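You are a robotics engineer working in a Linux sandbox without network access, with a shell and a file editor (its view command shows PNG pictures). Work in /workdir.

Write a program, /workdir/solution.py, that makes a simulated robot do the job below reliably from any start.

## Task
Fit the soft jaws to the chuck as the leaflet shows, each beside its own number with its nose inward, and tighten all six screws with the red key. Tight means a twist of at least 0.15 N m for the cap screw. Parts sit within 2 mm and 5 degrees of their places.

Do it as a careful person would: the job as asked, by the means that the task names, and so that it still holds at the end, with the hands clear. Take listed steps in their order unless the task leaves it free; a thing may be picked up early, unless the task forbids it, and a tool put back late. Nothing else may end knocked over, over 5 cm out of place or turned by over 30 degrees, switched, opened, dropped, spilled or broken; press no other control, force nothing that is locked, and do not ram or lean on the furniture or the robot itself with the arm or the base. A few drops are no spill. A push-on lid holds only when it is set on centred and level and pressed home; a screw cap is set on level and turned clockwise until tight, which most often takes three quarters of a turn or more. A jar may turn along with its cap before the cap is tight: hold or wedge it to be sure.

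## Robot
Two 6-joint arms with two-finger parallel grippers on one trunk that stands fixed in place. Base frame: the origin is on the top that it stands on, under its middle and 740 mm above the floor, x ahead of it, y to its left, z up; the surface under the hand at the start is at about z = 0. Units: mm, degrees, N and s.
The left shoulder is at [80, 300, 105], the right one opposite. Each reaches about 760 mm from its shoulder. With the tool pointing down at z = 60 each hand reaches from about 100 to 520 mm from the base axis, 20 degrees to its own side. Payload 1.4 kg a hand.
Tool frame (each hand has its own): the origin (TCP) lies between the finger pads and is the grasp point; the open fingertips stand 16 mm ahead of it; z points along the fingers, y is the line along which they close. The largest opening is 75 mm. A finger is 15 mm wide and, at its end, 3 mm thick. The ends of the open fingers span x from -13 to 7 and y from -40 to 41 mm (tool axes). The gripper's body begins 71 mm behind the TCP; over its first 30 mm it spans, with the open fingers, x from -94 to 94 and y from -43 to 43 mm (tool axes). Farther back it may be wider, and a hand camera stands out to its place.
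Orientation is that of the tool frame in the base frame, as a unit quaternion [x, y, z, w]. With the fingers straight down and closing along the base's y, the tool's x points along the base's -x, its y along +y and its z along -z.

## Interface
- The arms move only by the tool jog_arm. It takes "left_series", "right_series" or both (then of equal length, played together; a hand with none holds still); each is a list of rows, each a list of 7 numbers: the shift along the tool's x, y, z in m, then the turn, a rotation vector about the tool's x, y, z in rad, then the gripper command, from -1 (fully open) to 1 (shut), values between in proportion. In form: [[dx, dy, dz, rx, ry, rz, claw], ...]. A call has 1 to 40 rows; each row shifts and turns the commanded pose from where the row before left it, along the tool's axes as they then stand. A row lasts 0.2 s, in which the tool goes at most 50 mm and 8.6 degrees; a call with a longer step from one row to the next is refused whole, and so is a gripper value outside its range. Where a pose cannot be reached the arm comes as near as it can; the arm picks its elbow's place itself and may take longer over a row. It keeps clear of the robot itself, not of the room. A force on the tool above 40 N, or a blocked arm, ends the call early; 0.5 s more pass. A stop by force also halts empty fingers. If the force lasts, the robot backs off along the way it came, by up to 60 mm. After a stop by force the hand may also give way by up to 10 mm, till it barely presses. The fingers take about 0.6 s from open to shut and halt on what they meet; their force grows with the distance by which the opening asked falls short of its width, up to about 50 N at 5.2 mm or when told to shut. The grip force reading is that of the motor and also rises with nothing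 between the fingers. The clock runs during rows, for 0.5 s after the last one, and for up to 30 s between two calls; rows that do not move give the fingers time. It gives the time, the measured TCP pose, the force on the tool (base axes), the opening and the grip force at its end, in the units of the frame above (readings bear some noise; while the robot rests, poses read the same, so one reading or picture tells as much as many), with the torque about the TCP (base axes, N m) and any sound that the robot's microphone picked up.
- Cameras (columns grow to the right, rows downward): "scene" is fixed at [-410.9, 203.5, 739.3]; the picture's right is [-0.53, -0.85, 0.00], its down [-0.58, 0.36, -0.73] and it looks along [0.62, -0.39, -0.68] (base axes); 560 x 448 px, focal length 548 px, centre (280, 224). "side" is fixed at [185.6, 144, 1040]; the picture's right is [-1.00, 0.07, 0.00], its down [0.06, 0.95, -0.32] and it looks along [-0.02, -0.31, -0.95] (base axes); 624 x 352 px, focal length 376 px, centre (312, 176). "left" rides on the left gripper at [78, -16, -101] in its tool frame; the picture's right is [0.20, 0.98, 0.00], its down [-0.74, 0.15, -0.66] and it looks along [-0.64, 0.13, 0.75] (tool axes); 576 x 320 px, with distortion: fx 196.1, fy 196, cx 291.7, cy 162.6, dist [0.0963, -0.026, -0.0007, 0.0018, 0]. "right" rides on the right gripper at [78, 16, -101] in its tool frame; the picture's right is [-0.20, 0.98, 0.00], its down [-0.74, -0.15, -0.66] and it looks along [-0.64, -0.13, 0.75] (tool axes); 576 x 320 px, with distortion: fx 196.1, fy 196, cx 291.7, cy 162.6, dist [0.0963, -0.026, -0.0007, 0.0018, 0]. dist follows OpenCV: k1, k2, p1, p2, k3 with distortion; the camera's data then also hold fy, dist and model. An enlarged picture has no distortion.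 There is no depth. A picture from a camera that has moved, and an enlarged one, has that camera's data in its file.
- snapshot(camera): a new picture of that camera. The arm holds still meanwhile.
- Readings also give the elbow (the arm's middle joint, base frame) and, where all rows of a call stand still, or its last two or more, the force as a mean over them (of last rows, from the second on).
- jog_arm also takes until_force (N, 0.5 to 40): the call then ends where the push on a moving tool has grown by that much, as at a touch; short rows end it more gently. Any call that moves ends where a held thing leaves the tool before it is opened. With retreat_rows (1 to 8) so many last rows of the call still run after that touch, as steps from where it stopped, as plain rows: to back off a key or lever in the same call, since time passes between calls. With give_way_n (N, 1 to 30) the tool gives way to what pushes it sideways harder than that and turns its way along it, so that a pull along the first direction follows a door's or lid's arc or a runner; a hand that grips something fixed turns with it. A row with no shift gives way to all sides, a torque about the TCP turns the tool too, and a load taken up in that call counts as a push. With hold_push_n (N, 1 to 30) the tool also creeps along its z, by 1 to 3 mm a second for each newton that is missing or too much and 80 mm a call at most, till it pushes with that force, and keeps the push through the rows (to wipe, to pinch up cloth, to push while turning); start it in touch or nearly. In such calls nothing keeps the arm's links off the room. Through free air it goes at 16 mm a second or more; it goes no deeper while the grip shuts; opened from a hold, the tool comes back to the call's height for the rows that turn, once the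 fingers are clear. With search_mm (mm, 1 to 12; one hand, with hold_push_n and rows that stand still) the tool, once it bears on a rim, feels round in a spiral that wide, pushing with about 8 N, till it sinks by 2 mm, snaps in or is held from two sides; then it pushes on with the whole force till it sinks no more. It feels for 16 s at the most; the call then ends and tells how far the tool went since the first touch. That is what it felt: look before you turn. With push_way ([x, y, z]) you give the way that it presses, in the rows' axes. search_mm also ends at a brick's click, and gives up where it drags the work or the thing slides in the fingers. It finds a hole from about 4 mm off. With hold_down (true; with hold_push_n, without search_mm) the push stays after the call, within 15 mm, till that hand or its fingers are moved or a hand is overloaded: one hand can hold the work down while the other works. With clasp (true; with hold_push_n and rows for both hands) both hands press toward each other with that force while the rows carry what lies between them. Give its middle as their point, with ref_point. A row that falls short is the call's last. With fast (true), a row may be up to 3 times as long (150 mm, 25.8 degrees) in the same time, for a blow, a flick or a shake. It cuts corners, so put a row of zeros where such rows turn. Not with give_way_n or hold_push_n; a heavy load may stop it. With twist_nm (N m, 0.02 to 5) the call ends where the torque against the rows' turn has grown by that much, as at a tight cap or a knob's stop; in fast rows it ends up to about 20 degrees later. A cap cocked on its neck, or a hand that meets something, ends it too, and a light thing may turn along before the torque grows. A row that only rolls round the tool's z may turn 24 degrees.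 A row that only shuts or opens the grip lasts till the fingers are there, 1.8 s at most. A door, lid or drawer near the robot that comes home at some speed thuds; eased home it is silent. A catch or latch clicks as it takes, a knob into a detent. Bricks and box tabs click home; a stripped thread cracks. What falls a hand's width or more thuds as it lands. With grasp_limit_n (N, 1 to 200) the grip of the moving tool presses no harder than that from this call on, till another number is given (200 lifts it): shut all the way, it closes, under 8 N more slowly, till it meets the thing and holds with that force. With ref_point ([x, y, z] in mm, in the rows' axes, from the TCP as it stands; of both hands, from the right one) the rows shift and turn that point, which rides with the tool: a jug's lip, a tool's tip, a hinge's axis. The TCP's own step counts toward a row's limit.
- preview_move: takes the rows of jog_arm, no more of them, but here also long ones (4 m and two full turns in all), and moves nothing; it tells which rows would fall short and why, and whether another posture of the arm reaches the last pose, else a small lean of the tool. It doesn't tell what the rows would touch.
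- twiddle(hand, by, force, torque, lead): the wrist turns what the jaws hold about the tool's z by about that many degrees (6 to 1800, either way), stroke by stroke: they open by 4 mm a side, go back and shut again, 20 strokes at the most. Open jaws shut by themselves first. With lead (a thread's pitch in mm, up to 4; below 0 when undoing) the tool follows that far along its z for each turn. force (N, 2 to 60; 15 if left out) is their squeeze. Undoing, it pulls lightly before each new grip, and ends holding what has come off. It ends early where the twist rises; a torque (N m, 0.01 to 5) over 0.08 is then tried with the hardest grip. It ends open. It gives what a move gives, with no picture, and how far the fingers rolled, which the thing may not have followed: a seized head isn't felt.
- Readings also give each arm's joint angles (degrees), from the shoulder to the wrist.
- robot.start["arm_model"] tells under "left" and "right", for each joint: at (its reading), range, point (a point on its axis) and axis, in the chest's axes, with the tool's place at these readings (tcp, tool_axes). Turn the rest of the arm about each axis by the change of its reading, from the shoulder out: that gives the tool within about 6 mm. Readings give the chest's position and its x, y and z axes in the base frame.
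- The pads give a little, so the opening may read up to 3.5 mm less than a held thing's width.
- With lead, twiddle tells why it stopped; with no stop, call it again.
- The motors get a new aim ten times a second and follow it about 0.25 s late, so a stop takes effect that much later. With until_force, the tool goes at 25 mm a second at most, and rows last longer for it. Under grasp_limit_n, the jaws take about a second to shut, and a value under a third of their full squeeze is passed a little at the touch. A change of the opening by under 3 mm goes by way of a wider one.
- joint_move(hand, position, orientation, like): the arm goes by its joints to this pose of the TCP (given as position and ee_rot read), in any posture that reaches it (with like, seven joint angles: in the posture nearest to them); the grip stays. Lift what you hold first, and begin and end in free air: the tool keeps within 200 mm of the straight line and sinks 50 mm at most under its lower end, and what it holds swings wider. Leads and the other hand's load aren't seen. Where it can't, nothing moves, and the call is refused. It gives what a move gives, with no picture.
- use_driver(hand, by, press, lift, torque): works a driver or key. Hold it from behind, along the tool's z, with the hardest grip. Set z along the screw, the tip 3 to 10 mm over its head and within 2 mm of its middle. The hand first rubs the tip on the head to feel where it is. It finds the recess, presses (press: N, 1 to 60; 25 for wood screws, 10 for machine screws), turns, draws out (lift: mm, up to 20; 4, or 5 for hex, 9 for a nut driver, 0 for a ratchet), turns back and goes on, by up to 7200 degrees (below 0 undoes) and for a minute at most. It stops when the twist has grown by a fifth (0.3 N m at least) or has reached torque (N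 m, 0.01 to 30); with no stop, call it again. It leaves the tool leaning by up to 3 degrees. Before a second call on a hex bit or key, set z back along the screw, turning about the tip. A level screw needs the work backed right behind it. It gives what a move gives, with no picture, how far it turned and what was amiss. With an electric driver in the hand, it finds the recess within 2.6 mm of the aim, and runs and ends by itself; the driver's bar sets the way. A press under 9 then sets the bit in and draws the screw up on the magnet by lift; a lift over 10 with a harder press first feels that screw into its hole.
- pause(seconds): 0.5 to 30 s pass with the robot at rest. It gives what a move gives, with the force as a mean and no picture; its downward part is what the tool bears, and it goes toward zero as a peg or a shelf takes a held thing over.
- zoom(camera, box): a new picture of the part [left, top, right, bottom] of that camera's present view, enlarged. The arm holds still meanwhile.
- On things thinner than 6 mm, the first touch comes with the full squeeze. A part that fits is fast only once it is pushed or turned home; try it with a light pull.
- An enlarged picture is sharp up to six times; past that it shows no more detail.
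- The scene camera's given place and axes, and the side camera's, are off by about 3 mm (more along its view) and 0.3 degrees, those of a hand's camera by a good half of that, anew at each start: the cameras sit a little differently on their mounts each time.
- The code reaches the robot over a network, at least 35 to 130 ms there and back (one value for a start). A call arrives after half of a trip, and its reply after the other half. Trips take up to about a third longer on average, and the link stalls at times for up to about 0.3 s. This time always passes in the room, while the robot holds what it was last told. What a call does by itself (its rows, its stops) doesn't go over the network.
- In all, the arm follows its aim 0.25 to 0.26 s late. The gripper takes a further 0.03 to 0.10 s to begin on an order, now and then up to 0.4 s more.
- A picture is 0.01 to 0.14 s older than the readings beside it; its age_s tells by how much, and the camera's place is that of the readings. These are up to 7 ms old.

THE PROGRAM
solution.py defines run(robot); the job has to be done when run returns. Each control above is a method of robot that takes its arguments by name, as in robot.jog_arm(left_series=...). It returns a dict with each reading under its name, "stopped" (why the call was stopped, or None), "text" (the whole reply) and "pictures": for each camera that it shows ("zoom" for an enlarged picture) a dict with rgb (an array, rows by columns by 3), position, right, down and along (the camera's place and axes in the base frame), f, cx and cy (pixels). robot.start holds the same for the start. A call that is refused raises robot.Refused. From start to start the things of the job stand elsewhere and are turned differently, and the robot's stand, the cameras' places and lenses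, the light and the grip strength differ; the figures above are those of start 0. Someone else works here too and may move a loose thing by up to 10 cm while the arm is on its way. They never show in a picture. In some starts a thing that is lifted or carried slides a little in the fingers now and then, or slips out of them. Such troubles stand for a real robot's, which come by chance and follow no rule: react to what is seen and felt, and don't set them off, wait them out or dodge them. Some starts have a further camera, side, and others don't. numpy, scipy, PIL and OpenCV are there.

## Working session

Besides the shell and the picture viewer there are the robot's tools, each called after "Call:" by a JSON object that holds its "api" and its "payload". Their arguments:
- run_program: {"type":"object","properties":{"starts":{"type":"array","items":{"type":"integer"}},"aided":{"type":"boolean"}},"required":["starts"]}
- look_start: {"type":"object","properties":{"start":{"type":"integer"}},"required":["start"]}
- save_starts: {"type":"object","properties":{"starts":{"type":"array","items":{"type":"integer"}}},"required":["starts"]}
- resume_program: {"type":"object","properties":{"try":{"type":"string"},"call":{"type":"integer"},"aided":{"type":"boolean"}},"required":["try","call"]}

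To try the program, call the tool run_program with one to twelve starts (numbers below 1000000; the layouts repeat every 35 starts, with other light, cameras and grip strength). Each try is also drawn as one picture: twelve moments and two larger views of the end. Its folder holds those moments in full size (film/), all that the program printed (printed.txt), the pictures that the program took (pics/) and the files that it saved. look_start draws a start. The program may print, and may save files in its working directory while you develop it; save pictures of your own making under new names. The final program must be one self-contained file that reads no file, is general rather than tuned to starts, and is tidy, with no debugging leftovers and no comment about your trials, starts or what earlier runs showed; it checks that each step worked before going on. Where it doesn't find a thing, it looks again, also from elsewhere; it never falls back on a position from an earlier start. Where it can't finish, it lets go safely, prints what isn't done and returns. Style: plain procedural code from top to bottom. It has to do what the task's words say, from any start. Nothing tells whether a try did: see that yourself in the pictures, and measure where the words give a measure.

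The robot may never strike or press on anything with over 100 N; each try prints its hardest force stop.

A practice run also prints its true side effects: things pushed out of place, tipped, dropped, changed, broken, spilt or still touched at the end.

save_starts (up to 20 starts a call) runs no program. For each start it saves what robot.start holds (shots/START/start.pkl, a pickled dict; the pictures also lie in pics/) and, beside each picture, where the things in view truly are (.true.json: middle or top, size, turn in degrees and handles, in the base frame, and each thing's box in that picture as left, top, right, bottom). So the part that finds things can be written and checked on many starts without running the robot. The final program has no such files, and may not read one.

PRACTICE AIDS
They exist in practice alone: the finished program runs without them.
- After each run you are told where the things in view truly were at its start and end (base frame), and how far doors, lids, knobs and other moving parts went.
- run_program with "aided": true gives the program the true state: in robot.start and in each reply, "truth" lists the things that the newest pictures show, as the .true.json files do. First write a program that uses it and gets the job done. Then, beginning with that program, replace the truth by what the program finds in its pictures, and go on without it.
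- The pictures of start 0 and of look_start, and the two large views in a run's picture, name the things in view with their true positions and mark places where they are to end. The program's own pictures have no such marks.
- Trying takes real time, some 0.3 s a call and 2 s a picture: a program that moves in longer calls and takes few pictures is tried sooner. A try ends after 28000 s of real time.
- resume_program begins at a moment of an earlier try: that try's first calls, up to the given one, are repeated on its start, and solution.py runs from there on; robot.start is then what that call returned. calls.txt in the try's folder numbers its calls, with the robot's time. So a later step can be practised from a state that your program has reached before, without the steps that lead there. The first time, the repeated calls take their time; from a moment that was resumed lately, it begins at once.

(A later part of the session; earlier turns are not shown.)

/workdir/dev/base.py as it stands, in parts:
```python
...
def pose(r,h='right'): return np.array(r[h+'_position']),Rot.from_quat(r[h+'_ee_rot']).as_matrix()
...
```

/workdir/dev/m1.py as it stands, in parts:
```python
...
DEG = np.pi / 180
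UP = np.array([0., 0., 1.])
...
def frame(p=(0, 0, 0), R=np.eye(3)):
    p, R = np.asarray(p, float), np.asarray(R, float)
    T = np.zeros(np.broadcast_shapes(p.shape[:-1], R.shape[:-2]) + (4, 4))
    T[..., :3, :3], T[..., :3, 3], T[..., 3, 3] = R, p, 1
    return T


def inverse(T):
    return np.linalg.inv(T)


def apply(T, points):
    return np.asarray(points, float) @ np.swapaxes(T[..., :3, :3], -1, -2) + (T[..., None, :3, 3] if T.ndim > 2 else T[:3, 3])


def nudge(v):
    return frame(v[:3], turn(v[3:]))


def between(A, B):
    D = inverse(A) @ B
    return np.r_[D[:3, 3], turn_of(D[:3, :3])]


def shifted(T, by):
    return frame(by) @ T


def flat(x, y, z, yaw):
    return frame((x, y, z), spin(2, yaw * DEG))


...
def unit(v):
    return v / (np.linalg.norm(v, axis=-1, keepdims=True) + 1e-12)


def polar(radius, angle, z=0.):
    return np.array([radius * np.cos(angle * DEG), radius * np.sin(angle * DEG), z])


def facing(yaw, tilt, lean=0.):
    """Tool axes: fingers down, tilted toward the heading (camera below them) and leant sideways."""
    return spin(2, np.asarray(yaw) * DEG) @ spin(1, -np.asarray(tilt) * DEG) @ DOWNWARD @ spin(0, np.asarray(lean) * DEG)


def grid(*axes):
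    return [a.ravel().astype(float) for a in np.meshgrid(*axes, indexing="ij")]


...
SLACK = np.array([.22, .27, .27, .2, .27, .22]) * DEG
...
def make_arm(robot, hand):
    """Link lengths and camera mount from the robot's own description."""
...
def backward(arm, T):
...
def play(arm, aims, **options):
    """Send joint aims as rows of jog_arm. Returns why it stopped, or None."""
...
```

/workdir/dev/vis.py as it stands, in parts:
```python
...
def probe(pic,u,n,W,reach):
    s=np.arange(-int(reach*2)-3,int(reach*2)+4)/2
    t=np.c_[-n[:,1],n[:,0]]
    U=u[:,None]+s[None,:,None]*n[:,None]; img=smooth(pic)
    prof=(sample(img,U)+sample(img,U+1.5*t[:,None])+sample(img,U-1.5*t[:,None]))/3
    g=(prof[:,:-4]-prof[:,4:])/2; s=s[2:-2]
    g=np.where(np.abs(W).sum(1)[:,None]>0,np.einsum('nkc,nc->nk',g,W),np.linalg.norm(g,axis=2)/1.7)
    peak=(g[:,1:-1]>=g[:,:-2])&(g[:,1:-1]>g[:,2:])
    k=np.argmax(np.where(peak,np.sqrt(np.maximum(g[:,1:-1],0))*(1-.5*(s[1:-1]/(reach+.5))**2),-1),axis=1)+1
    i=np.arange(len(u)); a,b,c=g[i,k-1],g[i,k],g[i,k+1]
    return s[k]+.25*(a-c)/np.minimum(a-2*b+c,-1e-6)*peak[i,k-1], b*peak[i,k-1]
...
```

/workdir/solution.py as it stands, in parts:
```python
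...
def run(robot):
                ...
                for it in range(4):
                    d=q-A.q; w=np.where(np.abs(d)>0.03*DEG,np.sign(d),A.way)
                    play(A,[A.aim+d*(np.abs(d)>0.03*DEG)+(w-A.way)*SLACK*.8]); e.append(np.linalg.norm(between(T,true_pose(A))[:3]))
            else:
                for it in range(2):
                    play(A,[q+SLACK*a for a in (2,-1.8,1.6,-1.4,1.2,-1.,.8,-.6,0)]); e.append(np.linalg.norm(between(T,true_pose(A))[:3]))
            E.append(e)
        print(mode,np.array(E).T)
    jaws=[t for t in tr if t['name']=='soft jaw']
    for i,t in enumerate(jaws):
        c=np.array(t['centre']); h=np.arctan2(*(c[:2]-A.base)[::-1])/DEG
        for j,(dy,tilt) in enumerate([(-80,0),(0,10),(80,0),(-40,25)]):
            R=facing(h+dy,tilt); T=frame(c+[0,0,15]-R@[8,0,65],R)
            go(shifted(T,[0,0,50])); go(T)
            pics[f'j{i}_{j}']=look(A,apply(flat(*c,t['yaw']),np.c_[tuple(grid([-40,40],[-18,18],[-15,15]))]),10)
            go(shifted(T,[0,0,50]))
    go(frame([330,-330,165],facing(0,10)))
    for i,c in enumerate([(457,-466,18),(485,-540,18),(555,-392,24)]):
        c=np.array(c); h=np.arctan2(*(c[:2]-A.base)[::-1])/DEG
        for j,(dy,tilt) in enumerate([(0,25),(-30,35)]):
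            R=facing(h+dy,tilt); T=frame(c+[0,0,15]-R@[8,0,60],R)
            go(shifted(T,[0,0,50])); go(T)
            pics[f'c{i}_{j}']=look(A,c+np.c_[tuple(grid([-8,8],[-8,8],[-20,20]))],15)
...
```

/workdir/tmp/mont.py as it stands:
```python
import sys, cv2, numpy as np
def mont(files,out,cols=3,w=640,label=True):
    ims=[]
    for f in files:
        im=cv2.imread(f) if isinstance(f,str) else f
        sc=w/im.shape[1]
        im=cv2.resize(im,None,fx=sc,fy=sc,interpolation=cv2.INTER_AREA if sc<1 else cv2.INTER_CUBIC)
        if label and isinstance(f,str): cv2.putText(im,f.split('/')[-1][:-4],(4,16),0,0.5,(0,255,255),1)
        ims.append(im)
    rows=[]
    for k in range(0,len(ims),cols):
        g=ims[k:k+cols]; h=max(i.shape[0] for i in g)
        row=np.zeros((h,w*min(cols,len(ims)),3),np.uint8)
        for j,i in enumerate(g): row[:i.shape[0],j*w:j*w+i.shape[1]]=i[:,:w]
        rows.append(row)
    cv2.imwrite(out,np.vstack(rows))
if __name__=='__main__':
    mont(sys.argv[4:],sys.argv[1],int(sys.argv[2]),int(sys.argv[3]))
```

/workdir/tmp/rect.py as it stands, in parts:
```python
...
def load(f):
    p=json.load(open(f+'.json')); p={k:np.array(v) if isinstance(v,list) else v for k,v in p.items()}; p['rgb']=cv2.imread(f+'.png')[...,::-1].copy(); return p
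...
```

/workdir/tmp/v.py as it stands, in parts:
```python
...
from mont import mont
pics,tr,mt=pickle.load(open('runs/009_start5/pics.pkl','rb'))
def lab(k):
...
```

View /workdir/tmp/a.jpg

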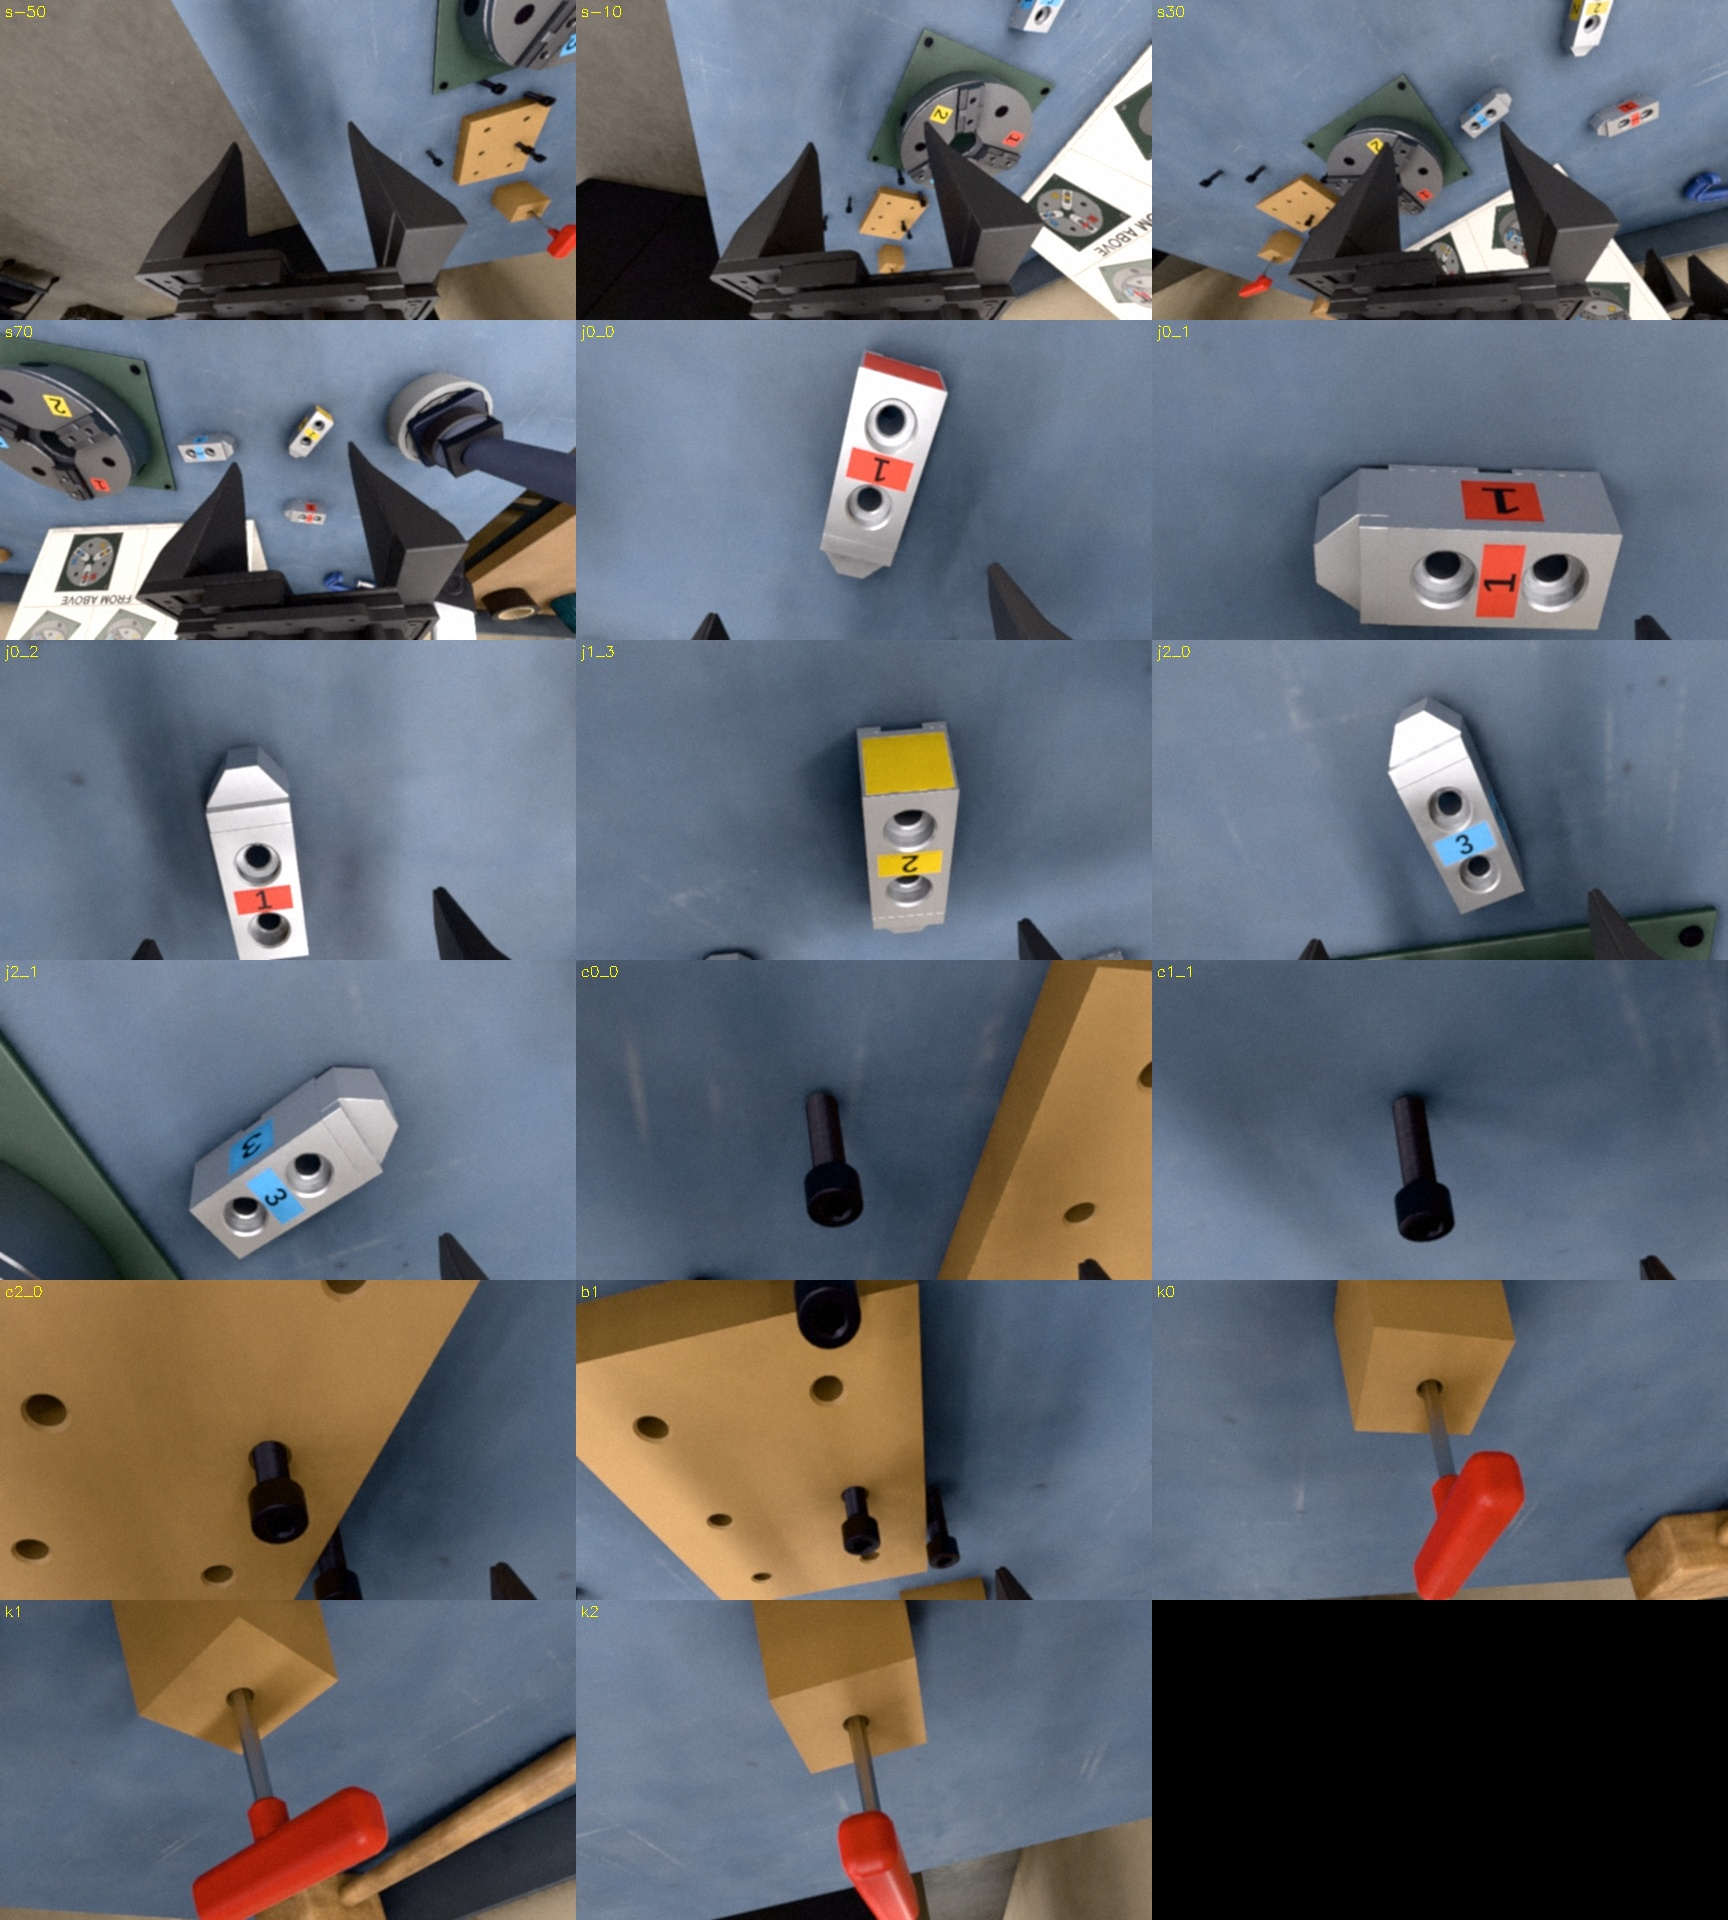

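```bash
cd /workdir; cat > dev/m2.py <<'E'
from m1 import *

# ---------------------------------------------------------------- fitting outlines to pictures
# An outline is an array with a row per edge point: place, tangent, outward direction, the colour
# weights by which the inside exceeds the outside (zeros: any contrast), and the normal of its face.

DARK, LIGHT, ANY = (-.33, -.34, -.33), (.33, .34, .33), (0, 0, 0)
HUES = [(1, -.7, -.3), (.5, .5, -1), (-1, .2, .8)]


def edge_rows(places, tangents, outward, colour, face):
    places = np.atleast_2d(places)
    return np.hstack([np.broadcast_to(np.asarray(a, float), places.shape) for a in (places, tangents, outward, colour, face)])


def ring(middle, radius, colour, n=24, start=0, end=360, face=UP):
    a = (start + (end - start) * (np.arange(n) + .5) / n) * DEG
    out = np.c_[np.cos(a), np.sin(a), 0 * a]
    return edge_rows(np.array(middle) + radius * out, np.cross(UP, out), out, colour, face)


def segment(a, b, outward, colour, n=6, face=(0, 0, 0)):
    a, b = np.array(a, float), np.array(b, float)
    return edge_rows(a + (b - a) * (np.arange(n)[:, None] + 1) / (n + 1), unit(b - a), outward, colour, face)


def patch(middle, u, v, colour, n=6, sides=(0, 1, 2, 3)):
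    """The border of a rectangle with half sides u and v; it faces along u x v."""
    middle, u, v = (np.array(a, float) for a in (middle, u, v))
    borders = [(u, v), (v, u), (-u, v), (-v, u)]
    return np.vstack([segment(middle + o - t, middle + o + t, unit(o), colour, n, unit(np.cross(u, v))) for o, t in [borders[k] for k in sides]])


def barrel(eye, radius, low, high, colour, n=8):
    """The two silhouette lines of a cylinder about the z axis, seen from eye."""
    toward = np.arctan2(eye[1], eye[0]) / DEG
    half = np.arccos(min(1, radius / max(np.hypot(eye[0], eye[1]), 1e-6))) / DEG
    return np.vstack([segment(polar(radius, a, low), polar(radius, a, high), polar(1, a), colour, n) for a in (toward - half, toward + half)])


def pixels(picture, X):
    return picture.f * X[..., :2] / np.maximum(X[..., 2:], 10) + [picture.cx - .5, picture.cy - .5]


def project(picture, points):
    return pixels(picture, apply(inverse(picture.pose), points))


def rays(picture, u):
    u = np.asarray(u, float)
    d = np.concatenate([(u - [picture.cx - .5, picture.cy - .5]) / picture.f, np.ones(u.shape[:-1] + (1,))], -1)
    return unit(d @ picture.pose[:3, :3].T)


def at_height(picture, u, z):
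    d, eye = rays(picture, u), picture.pose[:3, 3]
    return eye + d * (z - eye[2]) / np.minimum(d[..., 2:], -1e-3)


def sample(image, u):
    grid_u = u.reshape(u.shape[0], -1, 2).astype("f4")
    return cv2.remap(image, grid_u[..., 0], grid_u[..., 1], cv2.INTER_LINEAR, borderMode=cv2.BORDER_REPLICATE).reshape(*u.shape[:-1], -1)


def in_sight(picture, X):
    """Which points of the camera's frame lie in the picture and are not behind the hand."""
    u = pixels(picture, X)
    h, w = picture.rgb.shape[:2]
    ok = (X[..., 2] > 20) & (u[..., 0] > 3) & (u[..., 0] < w - 4) & (u[..., 1] > 3) & (u[..., 1] < h - 4)
    ok[ok] = picture.hidden[u[ok][:, 1].astype(int), u[ok][:, 0].astype(int)] == 0
    return ok


def lay_outline(picture, T, outline):
    """The outline's points that the picture can show: rows, their numbers, pixels and outward normals."""
    C = inverse(picture.pose) @ T
    eye = inverse(C)[:3, 3]
    rows = outline(eye) if callable(outline) else outline
    X = apply(C, rows[:, :3])
    faced = (unit(eye - rows[:, :3]) * rows[:, 12:]).sum(1) >= .12 * np.abs(rows[:, 12:]).max(1)
    index = np.nonzero(faced & in_sight(picture, X))[0]
    rows, X = rows[index], X[index]
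    u = pixels(picture, X)
    along, out = (pixels(picture, X + .05 * rows[:, k:k + 3] @ C[:3, :3].T) - u for k in (3, 6))
    normal = unit(along[:, ::-1] * [1, -1])
    return rows, index, u, normal * np.where((normal * out).sum(1) < 0, -1, 1)[:, None]


def contrast(change, colour, share):
    return np.where(np.abs(colour).sum(1)[:, None] > 0, np.einsum("nkc,nc->nk", change, colour), share * np.linalg.norm(change, axis=2))


def blurred(picture, sigma):
    if sigma not in picture.blurs:
        picture.blurs[sigma] = cv2.GaussianBlur(picture.rgb.astype("f4"), (0, 0), sigma)
    return picture.blurs[sigma]


def find_edges(picture, u, normal, colour, reach):
    """Distance along each normal to the best edge within reach, and its strength."""
    s = np.arange(-int(reach * 2) - 3, int(reach * 2) + 4) / 2
    line, side = u[:, None] + s[None, :, None] * normal[:, None], 1.5 * (normal[:, ::-1] * [1, -1])[:, None]
    profile = sum(sample(blurred(picture, 1.), line + k * side) for k in (-1, 0, 1)) / 3
    g, s = contrast((profile[:, :-4] - profile[:, 4:]) / 2, colour, .58), s[2:-2]
    peak = (g[:, 1:-1] >= g[:, :-2]) & (g[:, 1:-1] > g[:, 2:])
    merit = np.sqrt(np.maximum(g[:, 1:-1], 0)) * (1 - .5 * (s[1:-1] / (reach + .5)) ** 2)
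    k, i = np.argmax(np.where(peak, merit, -1), axis=1) + 1, np.arange(len(u))
    a, b, c, peak = g[i, k - 1], g[i, k], g[i, k + 1], peak[i, k - 1]
    return s[k] + peak * .25 * (a - c) / np.minimum(a - 2 * b + c, -1e-6), b * peak


def edge_slopes(picture, T, places, targets, normal):
    """Pixel misses of outline points, and how they change with a small move of the thing."""
    C = inverse(picture.pose) @ T
    X = apply(C, places)
    g = (picture.f / X[:, 2:] * np.c_[normal, -(normal * X[:, :2]).sum(1) / X[:, 2]]) @ C[:3, :3]
    return ((targets - pixels(picture, X)) * normal).sum(1), np.c_[g, np.cross(places, g)]


def fit(pictures, prior, outline, spread, start=None, reaches=(9, 6, 4, 2.5, 2.5), weak=1.2):
    """The pose that lays the outline on the pictures' edges. spread: trust in the prior (mm, degrees)."""
    T = prior if start is None else start
    trust = np.diag(1 / np.r_[spread[:3], np.array(spread[3:]) * DEG] ** 2)
    for reach in reaches:
        found, shown = [], 0
        for picture in pictures:
            rows, index, u, normal = lay_outline(picture, T, outline)
            shown += len(rows)
            if len(rows):
                s, strength = find_edges(picture, u, normal, rows[:, 9:12], reach)
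                k = strength > weak
                found.append((picture, rows[k, :3], (u + s[:, None] * normal)[k], normal[k], np.minimum(strength[k] / (4 * weak), 1), index[k]))
        if sum(len(f[1]) for f in found) < 6:
            return Bag(pose=T, share=0., count=0, shown=shown, doubt=np.full(6, 99.), found=[])
        for k in range(4):
            H, b, misses = trust.copy(), -trust @ between(prior, T), []
            for picture, places, targets, normal, weight, _ in found:
                miss, J = edge_slopes(picture, T, places, targets, normal)
                weight = weight / (1 + (miss / (reach * (.4 if k else .8))) ** 2) ** 2
                H += J.T @ (J * weight[:, None])
                b += J.T @ (weight * miss)
                misses.append(miss)
            T = T @ nudge(np.linalg.solve(H, b))
    count = int((np.abs(np.concatenate(misses)) < 1.2).sum())
    return Bag(pose=T, share=count / shown, count=count, shown=shown, found=found, information=H,
               doubt=np.sqrt(np.diag(np.linalg.inv(H))) / [1, 1, 1, DEG, DEG, DEG])


def slide(picture, poses, outline, span, level=None):
    """Of these poses, each slid over the picture by up to span pixels, the best on its edges: (score, pose)."""
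    sigma = max(1., round(span / 12))
    image = blurred(picture, sigma)
    slope = [cv2.Sobel(image, -1, 1 - k, k) * (sigma / 8) * (picture.hidden == 0)[..., None] for k in (0, 1)]
    for g in slope:
        g[[0, -1]] = g[:, [0, -1]] = 0
    steps = np.arange(-np.ceil(span / sigma), np.ceil(span / sigma) + 1) * sigma
    shifts = np.c_[tuple(grid(steps, steps))]
    best, eye = (-1., poses[0]), picture.pose[:3, 3]
    open_view = Bag(**{**vars(picture), "hidden": np.zeros_like(picture.hidden)})
    for T in poses:
        rows, _, u, normal = lay_outline(open_view, T, outline)
        if len(rows) < 8:
            continue
        where = u[:, None] + shifts
        change = -sum(sample(slope[k], where) * normal[:, k, None, None] for k in (0, 1))
        score = np.tanh(contrast(change, rows[:, 9:12], .3) / 5).sum(0) / (len(rows) + 8)
        k = np.argmax(score)
        if score[k] > best[0]:
            middle = apply(T, rows[:, :3].mean(0))
            target = project(picture, middle) + shifts[k]
            moved = eye + rays(picture, target) * np.linalg.norm(middle - eye) if level is None else at_height(picture, target, middle[2])
            best = score[k], shifted(T, moved - middle)
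    return best


def hand_shapes(gap):
    """Convex pieces of the hand, in the tool's frame."""
    finger = np.array([[6, 0, 17], [6, 3, 17], [-6, 0, 17], [-6, 3, 17], [7, 0, -50], [7, 23, -50], [-60, 0, -27], [-60, 16, -27], [-97, 0, -42], [-97, 23, -42], [-97, 23, -55], [-97, 0, -55]], float) + [0, gap / 2, 0]
    wide = max(43, gap / 2 + 24)
    return [finger, finger * [1, -1, 1], np.c_[tuple(grid([-97, 8], [-wide, wide], [-76, -50]))]]


def cover(picture, points, margin=0, mask=None):
    """Mark the convex hull of these points as hidden."""
    mask = picture.hidden if mask is None else mask
    hull = cv2.convexHull(np.clip(project(picture, points), -8000, 8000).round().astype("i4"))
    cv2.fillConvexPoly(mask, hull, 1)
    if margin:
        cv2.polylines(mask, [hull], True, 1, 2 * int(margin) + 1)


def prepare(picture, mount=None):
    picture.blurs, picture.hidden = {}, np.zeros(picture.rgb.shape[:2], "u1")
    if mount is not None:
        for shape in hand_shapes(picture.gap):
            cover(picture, apply(picture.pose @ inverse(mount), shape), 2 + picture.f / 110)
    return picture
E
cat > dev/dbg.py <<'E'
import sys; sys.path.insert(0,'/workdir/tmp')
from m2 import *
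from mont import mont
import pickle
np.set_printoptions(precision=2,suppress=True,linewidth=200)
def draw(pic,items=(),s=1,text='',hid=True,gamma=1):
    im=cv2.resize(pic.rgb[...,::-1],None,fx=s,fy=s,interpolation=cv2.INTER_CUBIC)
    if gamma!=1: im=(255*(im/255.)**gamma).astype('u1')
    if hid:
        cs,_=cv2.findContours(cv2.resize(pic.hidden,None,fx=s,fy=s,interpolation=cv2.INTER_NEAREST),cv2.RETR_LIST,cv2.CHAIN_APPROX_SIMPLE); cv2.drawContours(im,cs,-1,(255,0,255),1)
    for k,(T,M) in enumerate(items):
        for a in lay_outline(pic,T,M)[2]: cv2.circle(im,(int(((a[0]+.5)*s-.5)*16),int(((a[1]+.5)*s-.5)*16)),12,[(0,255,0),(0,255,255),(255,255,0),(0,128,255)][k%4],-1,cv2.LINE_AA,4)
    if text: cv2.putText(im,text,(4,16),0,0.5,(0,255,255),1)
    return im
def bundle(views,maker,par,free,rounds=4,reaches=(5,2.5,2.5),spread=(20,)*6,weak=1.2):
    par=dict(par)
    def get(p,v,pic):
        M=maker(**p,**(v[2] if len(v)>2 else {})); return M(inverse(inverse(pic.pose)@v[1])[:3,3]) if callable(M) else M
    priors=[v[1].copy() for v in views]
    for rd in range(rounds):
        H=np.eye(len(free))*1; b=np.zeros(len(free)); gg=[]
        for v,pr in zip(views,priors):
            f=fit(v[0],pr,maker(**par,**(v[2] if len(v)>2 else {})),spread,start=v[1],reaches=reaches,weak=weak); T=v[1]=f.pose; gg.append(f.share)
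            if not f.found: continue
            Js=[];Jp=[];R=[];Wt=[]
            for pic,P,q,n,w,idx in f.found:
                M=get(par,v,pic); Ms=[get({**par,k:par[k]+.01},v,pic) for k in free]
                r,J=edge_slopes(pic,T,M[idx,:3],q,n)
                Jp.append(J); Js.append(np.array([((m[idx,:3]-M[idx,:3])*J[:,:3]).sum(1)/.01 for m in Ms]).T); R.append(r); Wt.append(w/(1+(r/1.5)**2)**2)
            Js,Jp,R,Wt=np.vstack(Js),np.vstack(Jp),np.concatenate(R),np.concatenate(Wt)
            tr=np.diag(1/np.r_[spread[:3],np.array(spread[3:])*DEG]**2)
            A=np.linalg.inv(Jp.T@(Jp*Wt[:,None])+tr); B=Js.T@(Jp*Wt[:,None])
            H+=Js.T@(Js*Wt[:,None])-B@A@B.T; b+=Js.T@(Wt*R)-B@A@(Jp.T@(Wt*R)-tr@between(pr,T))
        for k,x in zip(free,np.linalg.solve(H,b)): par[k]+=x
    print('share',np.array(gg),{k:round(float(par[k]),2) for k in free})
    print('sd',np.sqrt(np.diag(np.linalg.inv(H))).round(2))
    return par
E
cat > tmp/jm.py <<'E'
import sys,pickle; sys.path.insert(0,'dev')
from dbg import *
pics,tr,mt=pickle.load(open('runs/009_start5/pics.pkl','rb'))
def jaw(k=0,hx=13,cb=8.2,lx=5,ly=11,w=13,back=26,sh=31,nose=43,nw=4,nz=28,sx=9,sz=9,szc=17,by=12,bz=11,bzc=17,bot=0,nb=4):
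    M=[ring((s*hx,0,30),cb,ANY,16) for s in (-1,1)]
    M+=[patch((0,0,30),(lx,0,0),(0,ly,0),HUES[k])]
    M+=[patch(((sh-back)/2,0,30),((sh+back)/2,0,0),(0,w,0),ANY,8,(1,2,3))]
    for s in (-1,1):
        M+=[patch((0,s*w,szc),(-s*sx,0,0),(0,0,sz),HUES[k],5)]
        M+=[segment((-back,s*w,bot),(25,s*w,bot),(0,0,-1),ANY,6,(0,s,0)),segment((-back,s*w,4),(-back,s*w,30),(-1,0,0),ANY,5,(0,s,0))]
        M+=[segment((sh,s*w,nz),(nose,s*nw,nz),(.6,s*.8,0),ANY,4,UP),segment((sh,s*w,nb),(nose,s*nw,nb),(0,0,-1),ANY,4,(.6,s*.8,0))]
    M+=[segment((nose,-nw,nz),(nose,nw,nz),(1,0,0),ANY,3,UP),patch((-back,0,bzc),(0,-by,0),(0,0,bz),HUES[k],6)]
    return np.vstack(M)
jaws=[t for t in tr if t['name']=='soft jaw']; views=[];ims=[]
for i,t in enumerate(jaws):
    for j in range(4):
        p=prepare(pics[f'j{i}_{j}'],mt); best=[]
        for fl in (0,180):
            T=flat(*t['centre'][:2],0,t['yaw']+fl)@frame((-8.5,0,0))
            best.append(slide(p,[shifted(T@flat(0,0,0,a),(0,0,dz)) for a in (-6,0,6) for dz in (0,8)],jaw(i),80)+(fl,))
        sc,T,fl=max(best,key=lambda b:b[0]); f=fit([p],T,jaw(i),(20,)*6)
        print(i,j,fl,round(sc,2),round(f.share,2),f.pose[:3,3],f.pose[:3,2],f.doubt)
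        if f.share>.3: views.append([[p],f.pose,dict(k=i)])
par=dict(hx=13,cb=8.2,lx=5,ly=11,w=13,back=26,sh=31,nose=43,nw=4,nz=28,sx=9,sz=9,szc=17,by=12,bz=11,bzc=17,bot=0,nb=4)
par=bundle(views,jaw,par,[k for k in par if k!='hx'],rounds=10,reaches=(7,4,2.5))
mont([draw(v[0][0],[(v[1],jaw(**par,**v[2]))]) for v in views[:9]],'tmp/a.jpg',3,576)
E
python3 tmp/jm.py
```

```text
0 0 180 0.9 0.79 [216.74  66.63   6.28] [-0.02 -0.05  1.  ] [0.18 0.27 0.39 0.56 0.3  0.2 ]
0 1 180 0.84 0.63 [222.88  71.89   6.19] [-0.04 -0.05  1.  ] [0.2  0.19 0.27 0.26 0.42 0.29]
0 2 180 0.83 0.49 [224.02  72.87  15.13] [-0.13 -0.07  0.99] [0.49 0.32 0.57 0.59 0.55 0.36]
0 3 180 0.86 0.69 [219.31  67.94  11.05] [-0.03 -0.03  1.  ] [0.15 0.34 0.3  0.32 0.24 0.23]
1 0 180 0.88 0.65 [131.35 -65.73   4.41] [-0.04 -0.04  1.  ] [0.45 0.24 0.56 0.41 0.79 0.31]
1 1 180 0.84 0.7 [134.63 -61.02   7.12] [-0.02 -0.04  1.  ] [0.22 0.25 0.41 0.41 0.33 0.24]
1 2 180 0.88 0.56 [129.72 -52.52   6.27] [-0.01 -0.05  1.  ] [0.33 0.26 0.46 0.41 0.65 0.39]
1 3 180 0.9 0.66 [130.37 -62.43   9.97] [-0.   -0.03  1.  ] [0.42 0.26 0.35 0.53 0.29 0.24]
2 0 180 0.87 0.65 [ 270.93 -136.5     0.97] [-0.02 -0.    1.  ] [0.92 1.01 1.19 1.73 0.97 0.32]
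2 1 180 0.86 0.73 [ 275.33 -132.52    4.96] [-0.02 -0.02  1.  ] [0.32 0.23 0.39 0.35 0.46 0.27]
2 2 180 0.87 0.7 [ 277.33 -124.45    5.18] [-0.03 -0.02  1.  ] [0.43 0.29 0.59 0.43 0.69 0.33]
2 3 180 0.23 0.18 [ 278.58 -111.22   17.13] [-0.03 -0.13  0.99] [1.9  1.09 1.44 1.67 1.31 0.86]
share [0.93 0.94 0.88 0.93 0.94 0.89 0.87 0.83 0.94 0.94 0.95] {'cb': 7.99, 'lx': 4.76, 'ly': 9.92, 'w': 13.15, 'back': 26.23, 'sh': 32.92, 'nose': 43.02, 'nw': 4.97, 'nz': 24.59, 'sx': 8.98, 'sz': 8.85, 'szc': 16.49, 'by': 12.04, 'bz': 11.77, 'bzc': 17.36, 'bot': 1.25, 'nb': 3.93}
sd [0.03 0.03 0.04 0.04 0.07 0.16 0.13 0.12 0.12 0.05 0.1  0.12 0.08 0.17 0.2  0.22 0.37]
```

View /workdir/tmp/a.jpg

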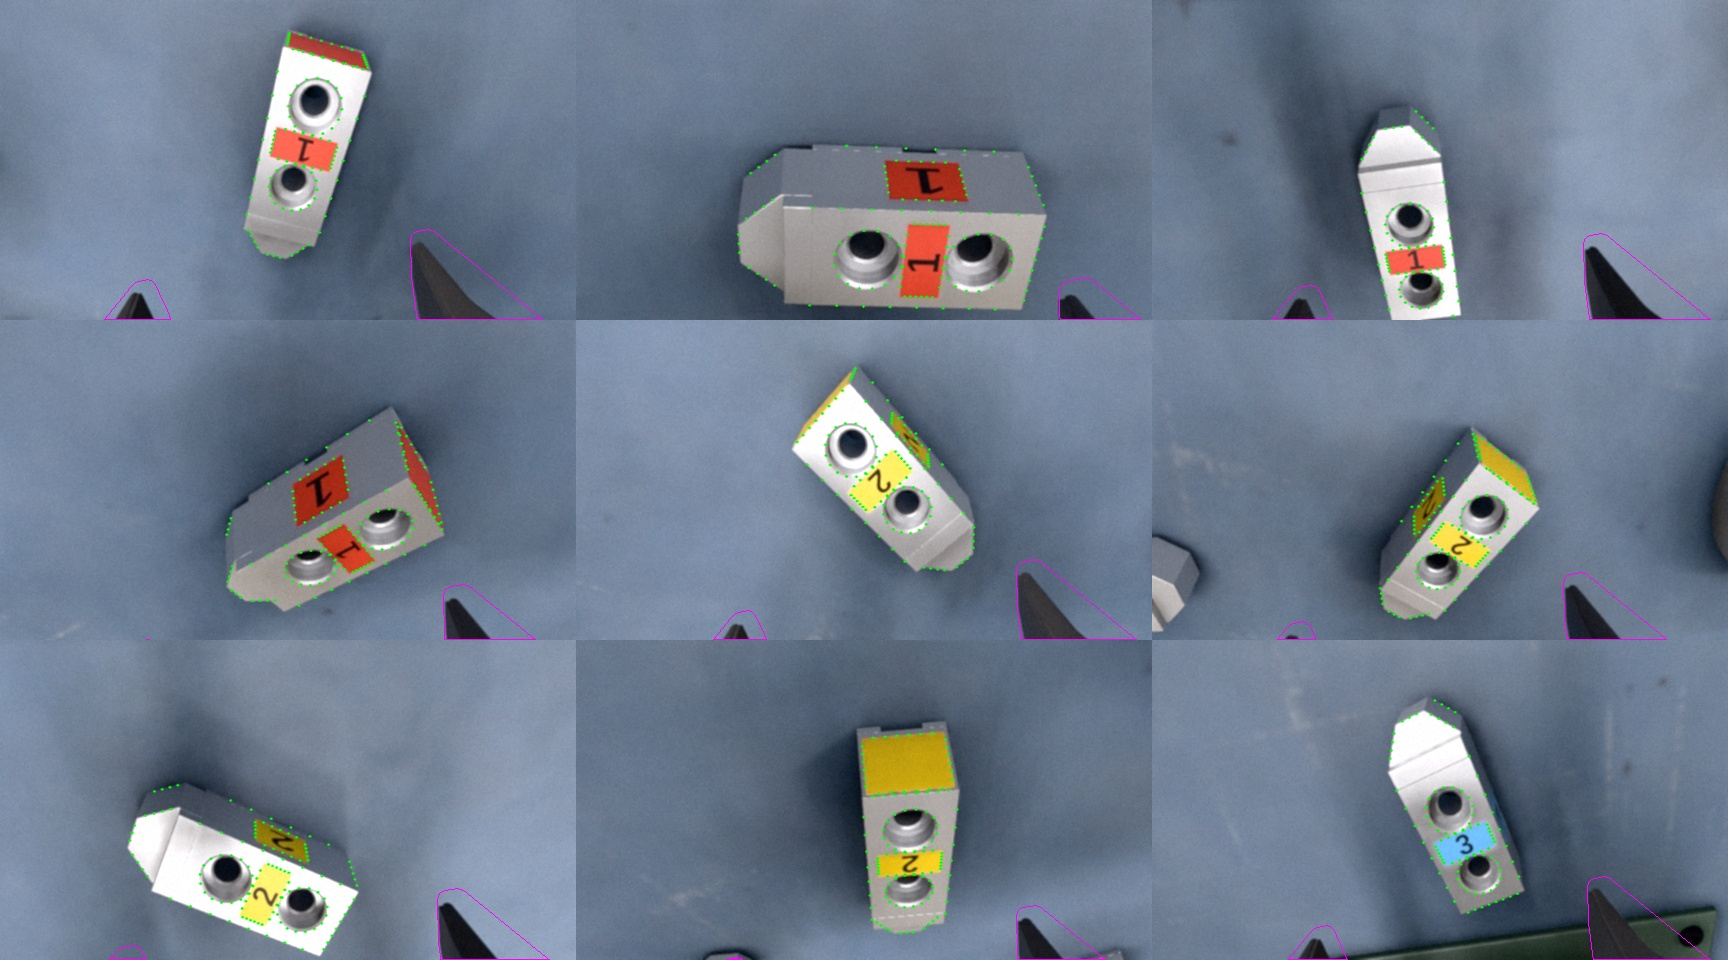

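```bash
cd /workdir; cat >> dev/m2.py <<'E'


def drum(eye, radius, low, high, colour, n=8, ends=(1, 1), chamfer=0.):
    """The silhouette of a cylinder about the z axis, with its lower and upper end where asked."""
    toward = np.arctan2(eye[1], eye[0]) / DEG
    rows = [barrel(eye, radius, low, high, colour, n)]
    for z, wanted, near in ((low, ends[0], eye[2] > low), (high, ends[1], eye[2] < high)):
        if wanted:
            middle = toward + (0 if near else 180)
            rows.append(ring((0, 0, z), radius - chamfer, colour, 10, middle - 75, middle + 75, (0, 0, 0)))
    return np.vstack(rows)


def unless_overlapped(rows, eye, inside):
    """Turn away the rows whose line of sight passes through another piece."""
    way = unit(rows[:, :3] - eye)
    crossed = inside(rows[:, None, :3] + np.arange(-45, 45, 1.5)[:, None] * way[:, None]).any(1)
    rows[crossed, 12:] = way[crossed]
    return rows


def in_drum(radius, low, high):
    return lambda P: (P[..., 0] ** 2 + P[..., 1] ** 2 < radius ** 2) & (P[..., 2] > low) & (P[..., 2] < high)


def rounded_box(eye, middle, half, radius, colour, counts):
    """The silhouette lines of a box with rounded edges."""
    core, rows = np.array(half, float) - radius, []
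    for k in range(3):
        i, j, axis = (k + 1) % 3, (k + 2) % 3, np.eye(3)[k]
        for si, sj in zip(*grid((-1, 1), (-1, 1))):
            corner = np.zeros(3)
            corner[i], corner[j] = si * core[i], sj * core[j]
            view = (eye - middle - corner) * (1 - axis)
            out = unit(np.cross(axis, view))
            out *= np.sign(out[i] * si + out[j] * sj)
            lean = radius / np.linalg.norm(view)
            out = out * np.sqrt(1 - lean ** 2) + unit(view) * lean
            on_rim = out[i] * si > -.02 and out[j] * sj > -.02
            place = middle + corner + radius * out
            rows.append(segment(place - axis * (core[k] + 1), place + axis * (core[k] + 1), out, colour, counts[k], (0, 0, 0) if on_rim else -unit(view)))
    return np.vstack(rows)
E
cat > tmp/sm.py <<'E'
import sys,pickle; sys.path.insert(0,'dev')
from dbg import *
pics,tr,mt=pickle.load(open('runs/009_start5/pics.pkl','rb'))
def screw(r=4,hr=6.5,hl=27,L=35,tip=.6,c1=.3,c2=.3):
    def o(eye):
        return np.vstack([unless_overlapped(drum(eye,r,0,hl,DARK,14,(1,0),tip),eye,in_drum(hr+.5,hl-.5,L)),unless_overlapped(drum(eye,hr,hl,L,DARK,5,(1,1),c1),eye,in_drum(r+.5,0,hl-1))])
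    return o
views=[]
for i,c in enumerate([(457,-466,0),(485,-540,0)]):
    for j in range(2):
        p=prepare(pics[f'c{i}_{j}'],mt); T=frame(c)
        sc,T=slide(p,[shifted(T,(0,0,dz)) for dz in (-8,0,8,16)],screw(),110); f=fit([p],T,screw(),(20,20,20,10,10,1))
        print(i,j,round(sc,2),round(f.share,2),f.pose[:3,3],f.pose[:3,2],f.doubt); views.append([[p],f.pose])
par=dict(r=4,hr=6.5,hl=27,L=35,tip=.6,c1=.3)
par=bundle(views,screw,par,['r','hr','hl','tip','c1'],rounds=10,spread=(20,20,20,2,2,1))
ims=[draw(v[0][0],[(v[1],screw(**par))],2,gamma=.5)[150:,350:850] for v in views[:3]]
RED=HUES[0]
def key(hx=40,hy=9,hz=9,rho=5,cr=6.5,cz=78,sr=3.3):
    def o(eye):
        m=np.array([0,0,110-hz]); inh=lambda P:(np.abs(P-m)<[hx,hy,hz]).all(-1)
        return np.vstack([unless_overlapped(rounded_box(eye,m,(hx,hy,hz),rho,RED,(14,4,4)),eye,in_drum(cr+.5,cz,90)),unless_overlapped(drum(eye,cr,cz,92,RED,5,(1,0),.3),eye,inh),
          unless_overlapped(barrel(eye,sr,44,cz,ANY,12),eye,lambda P:inh(P)|in_drum(cr,cz,92)(P))])
    return o
views=[]
for j in range(3):
    p=prepare(pics[f'k{j}'],mt); T=flat(686,-474,10,-45)
    sc,T=slide(p,[shifted(T@flat(0,0,0,a),(dx,0,0)) for dx in (-16,-8,0,8,16) for a in (-5,0,5)],key(),70); f=fit([p],T,key(),(20,20,20,3,3,5))
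    print(j,round(sc,2),round(f.share,2),f.pose[:3,3],f.pose[:3,2],f.doubt); views.append([[p],f.pose])
par=dict(hx=40,hy=9,hz=9,rho=5,cr=6.5,cz=78,sr=3.3)
par=bundle(views,key,par,['hy','hz','rho','cr','cz','sr'],rounds=10,spread=(20,20,20,2,2,5))
ims+=[draw(v[0][0],[(v[1],key(**par))],2)[:,250:900] for v in views]
mont(ims,'tmp/a.jpg',3,500)
E
python3 tmp/sm.py
```

```text
0 0 0.87 1.0 [ 457.09 -477.51    4.7 ] [0.   0.06 1.  ] [0.64 0.39 0.88 0.43 0.67 1.  ]
0 1 0.88 0.91 [ 455.35 -474.55    5.76] [-0.    0.06  1.  ] [0.36 0.61 0.64 0.73 0.46 1.  ]
1 0 0.88 0.95 [ 483.94 -550.66    5.3 ] [0.01 0.06 1.  ] [0.55 0.42 0.8  0.47 0.59 1.  ]
1 1 0.88 0.9 [ 482.12 -549.69    6.75] [-0.    0.08  1.  ] [0.28 0.6  0.58 0.73 0.38 1.  ]
share [0.96 0.95 0.96 0.97] {'r': 4.07, 'hr': 6.61, 'hl': 26.79, 'tip': -0.21, 'c1': 0.15}
sd [0.05 0.09 0.4  0.22 0.14]
0 0.82 0.85 [ 697.24 -488.42   18.34] [-0.07  0.06  1.  ] [1.36 0.66 0.69 0.44 0.51 0.4 ]
1 0.78 0.62 [ 701.82 -490.45   17.52] [-0.05  0.06  1.  ] [1.02 1.19 0.41 0.57 0.47 0.87]
2 0.85 0.93 [ 686.44 -481.79   22.96] [-0.02  0.07  1.  ] [2.71 0.41 0.52 0.25 0.9  0.25]
share [1.   0.97 1.  ] {'hy': 8.75, 'hz': 9.58, 'rho': 4.77, 'cr': 6.94, 'cz': 79.38, 'sr': 3.31}
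sd [0.19 0.2  0.73 0.17 0.35 0.07]
```

View /workdir/tmp/a.jpg

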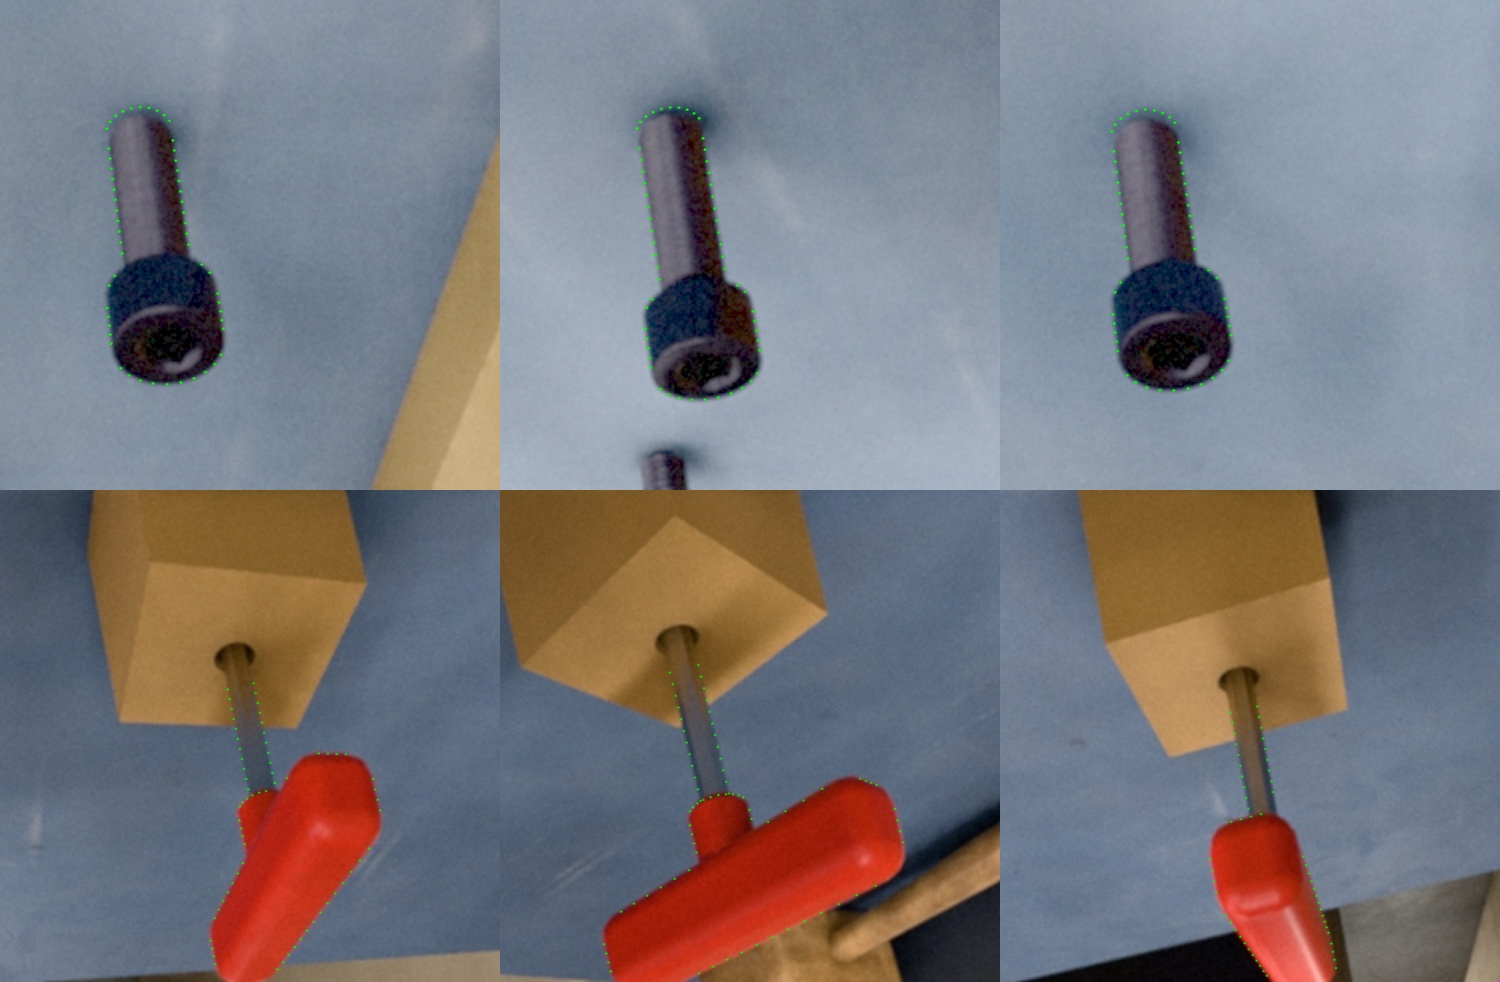

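```bash
cd /workdir; cat > solution.py <<'E'
import sys,pickle,time; sys.path.insert(0,'/workdir/dev')
from m1 import *
np.set_printoptions(precision=2,suppress=True,linewidth=200)
def run(robot):
    A=make_arm(robot,'right'); log=[]
    play(A,[backward(A,frame([330,-330,160],facing(0,10)))])
    q0=backward(A,frame([400,-260,150],facing(20,30))); play(A,[q0])
    rng=np.random.default_rng(1)
    def do(tag,aims):
        play(A,aims); log.append((tag,A.aim/DEG,A.q/DEG,A.reading['right_ft_force'],A.reading['time']))
    for k in range(5): do('hold',[A.aim])
    for sg in (1,-1):
        for k in range(25): do('ramp',[A.aim+sg*.05*DEG])
    for k in range(12):
        do('far',[q0+rng.choice([-1,1],6)*1.5*DEG]); a=A.aim.copy(); do('back1',[q0])
        do('far',[a]); do('back8',list(a+(q0-a)*np.arange(1,9)[:,None]/8))
    for k in range(12):
        do('far',[q0+rng.normal(0,.5,6)*DEG]); do('dith',[q0+SLACK*a for a in (2,-1.8,1.6,-1.4,1.2,-1.,.8,-.6,0)])
    pickle.dump((q0/DEG,log),open('log.pkl','wb'))
E
```

```text
(no output)
```

Call:
{"api": "run_program", "payload": {"starts": [2]}}

```text
start 2: the program ran to its end; ended at 135 s after 129 calls; force stops 0; side effects: none; picture: runs/010_start2/film.png
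truly, at the start (base frame, mm): soft jaw middle [113.0, -122.0, 15.0], turned -170.0 degrees; soft jaw middle [164.0, 98.0, 15.0], turned -71.0 degrees; soft jaw middle [247.0, 16.0, 15.0], turned -9.0 degrees; cap screw middle [270.0, -305.0, 18.0], turned -90.0 degrees; cap screw middle [319.0, -371.0, 18.0], turned 50.0 degrees; cap screw middle [493.0, -481.0, 18.0], turned -123.0 degrees; cap screw middle [505.0, -187.0, 18.0], turned -116.0 degrees; cap screw middle [553.0, -235.0, 18.0], turned 90.0 degrees; cap screw middle [640.0, -278.0, 18.0], turned 175.0 degrees; t-handle hex key middle [651.0, -368.0, 65.0], turned -45.0 degrees; g clamp middle [233.0, 488.0, 13.0], turned -60.0 degrees; chuck leaflet middle [571.0, 9.0, 133.0], turned -32.0 degrees
truly, at the end (base frame, mm): soft jaw middle [113.0, -122.0, 15.0], turned -170.0 degrees; soft jaw middle [164.0, 98.0, 15.0], turned -71.0 degrees; soft jaw middle [247.0, 16.0, 15.0], turned -9.0 degrees; cap screw middle [270.0, -305.0, 18.0], turned -90.0 degrees; cap screw middle [319.0, -371.0, 18.0], turned 50.0 degrees; cap screw middle [493.0, -481.0, 18.0], turned -123.0 degrees; cap screw middle [505.0, -187.0, 18.0], turned -116.0 degrees; cap screw middle [553.0, -235.0, 18.0], turned 90.0 degrees; cap screw middle [640.0, -278.0, 18.0], turned 175.0 degrees; g clamp middle [233.0, 488.0, 13.0], turned -60.0 degrees; t-handle hex key middle [651.0, -368.0, 65.0], turned -45.0 degrees; chuck leaflet middle [571.0, 9.0, 133.0], turned -32.0 degrees
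```

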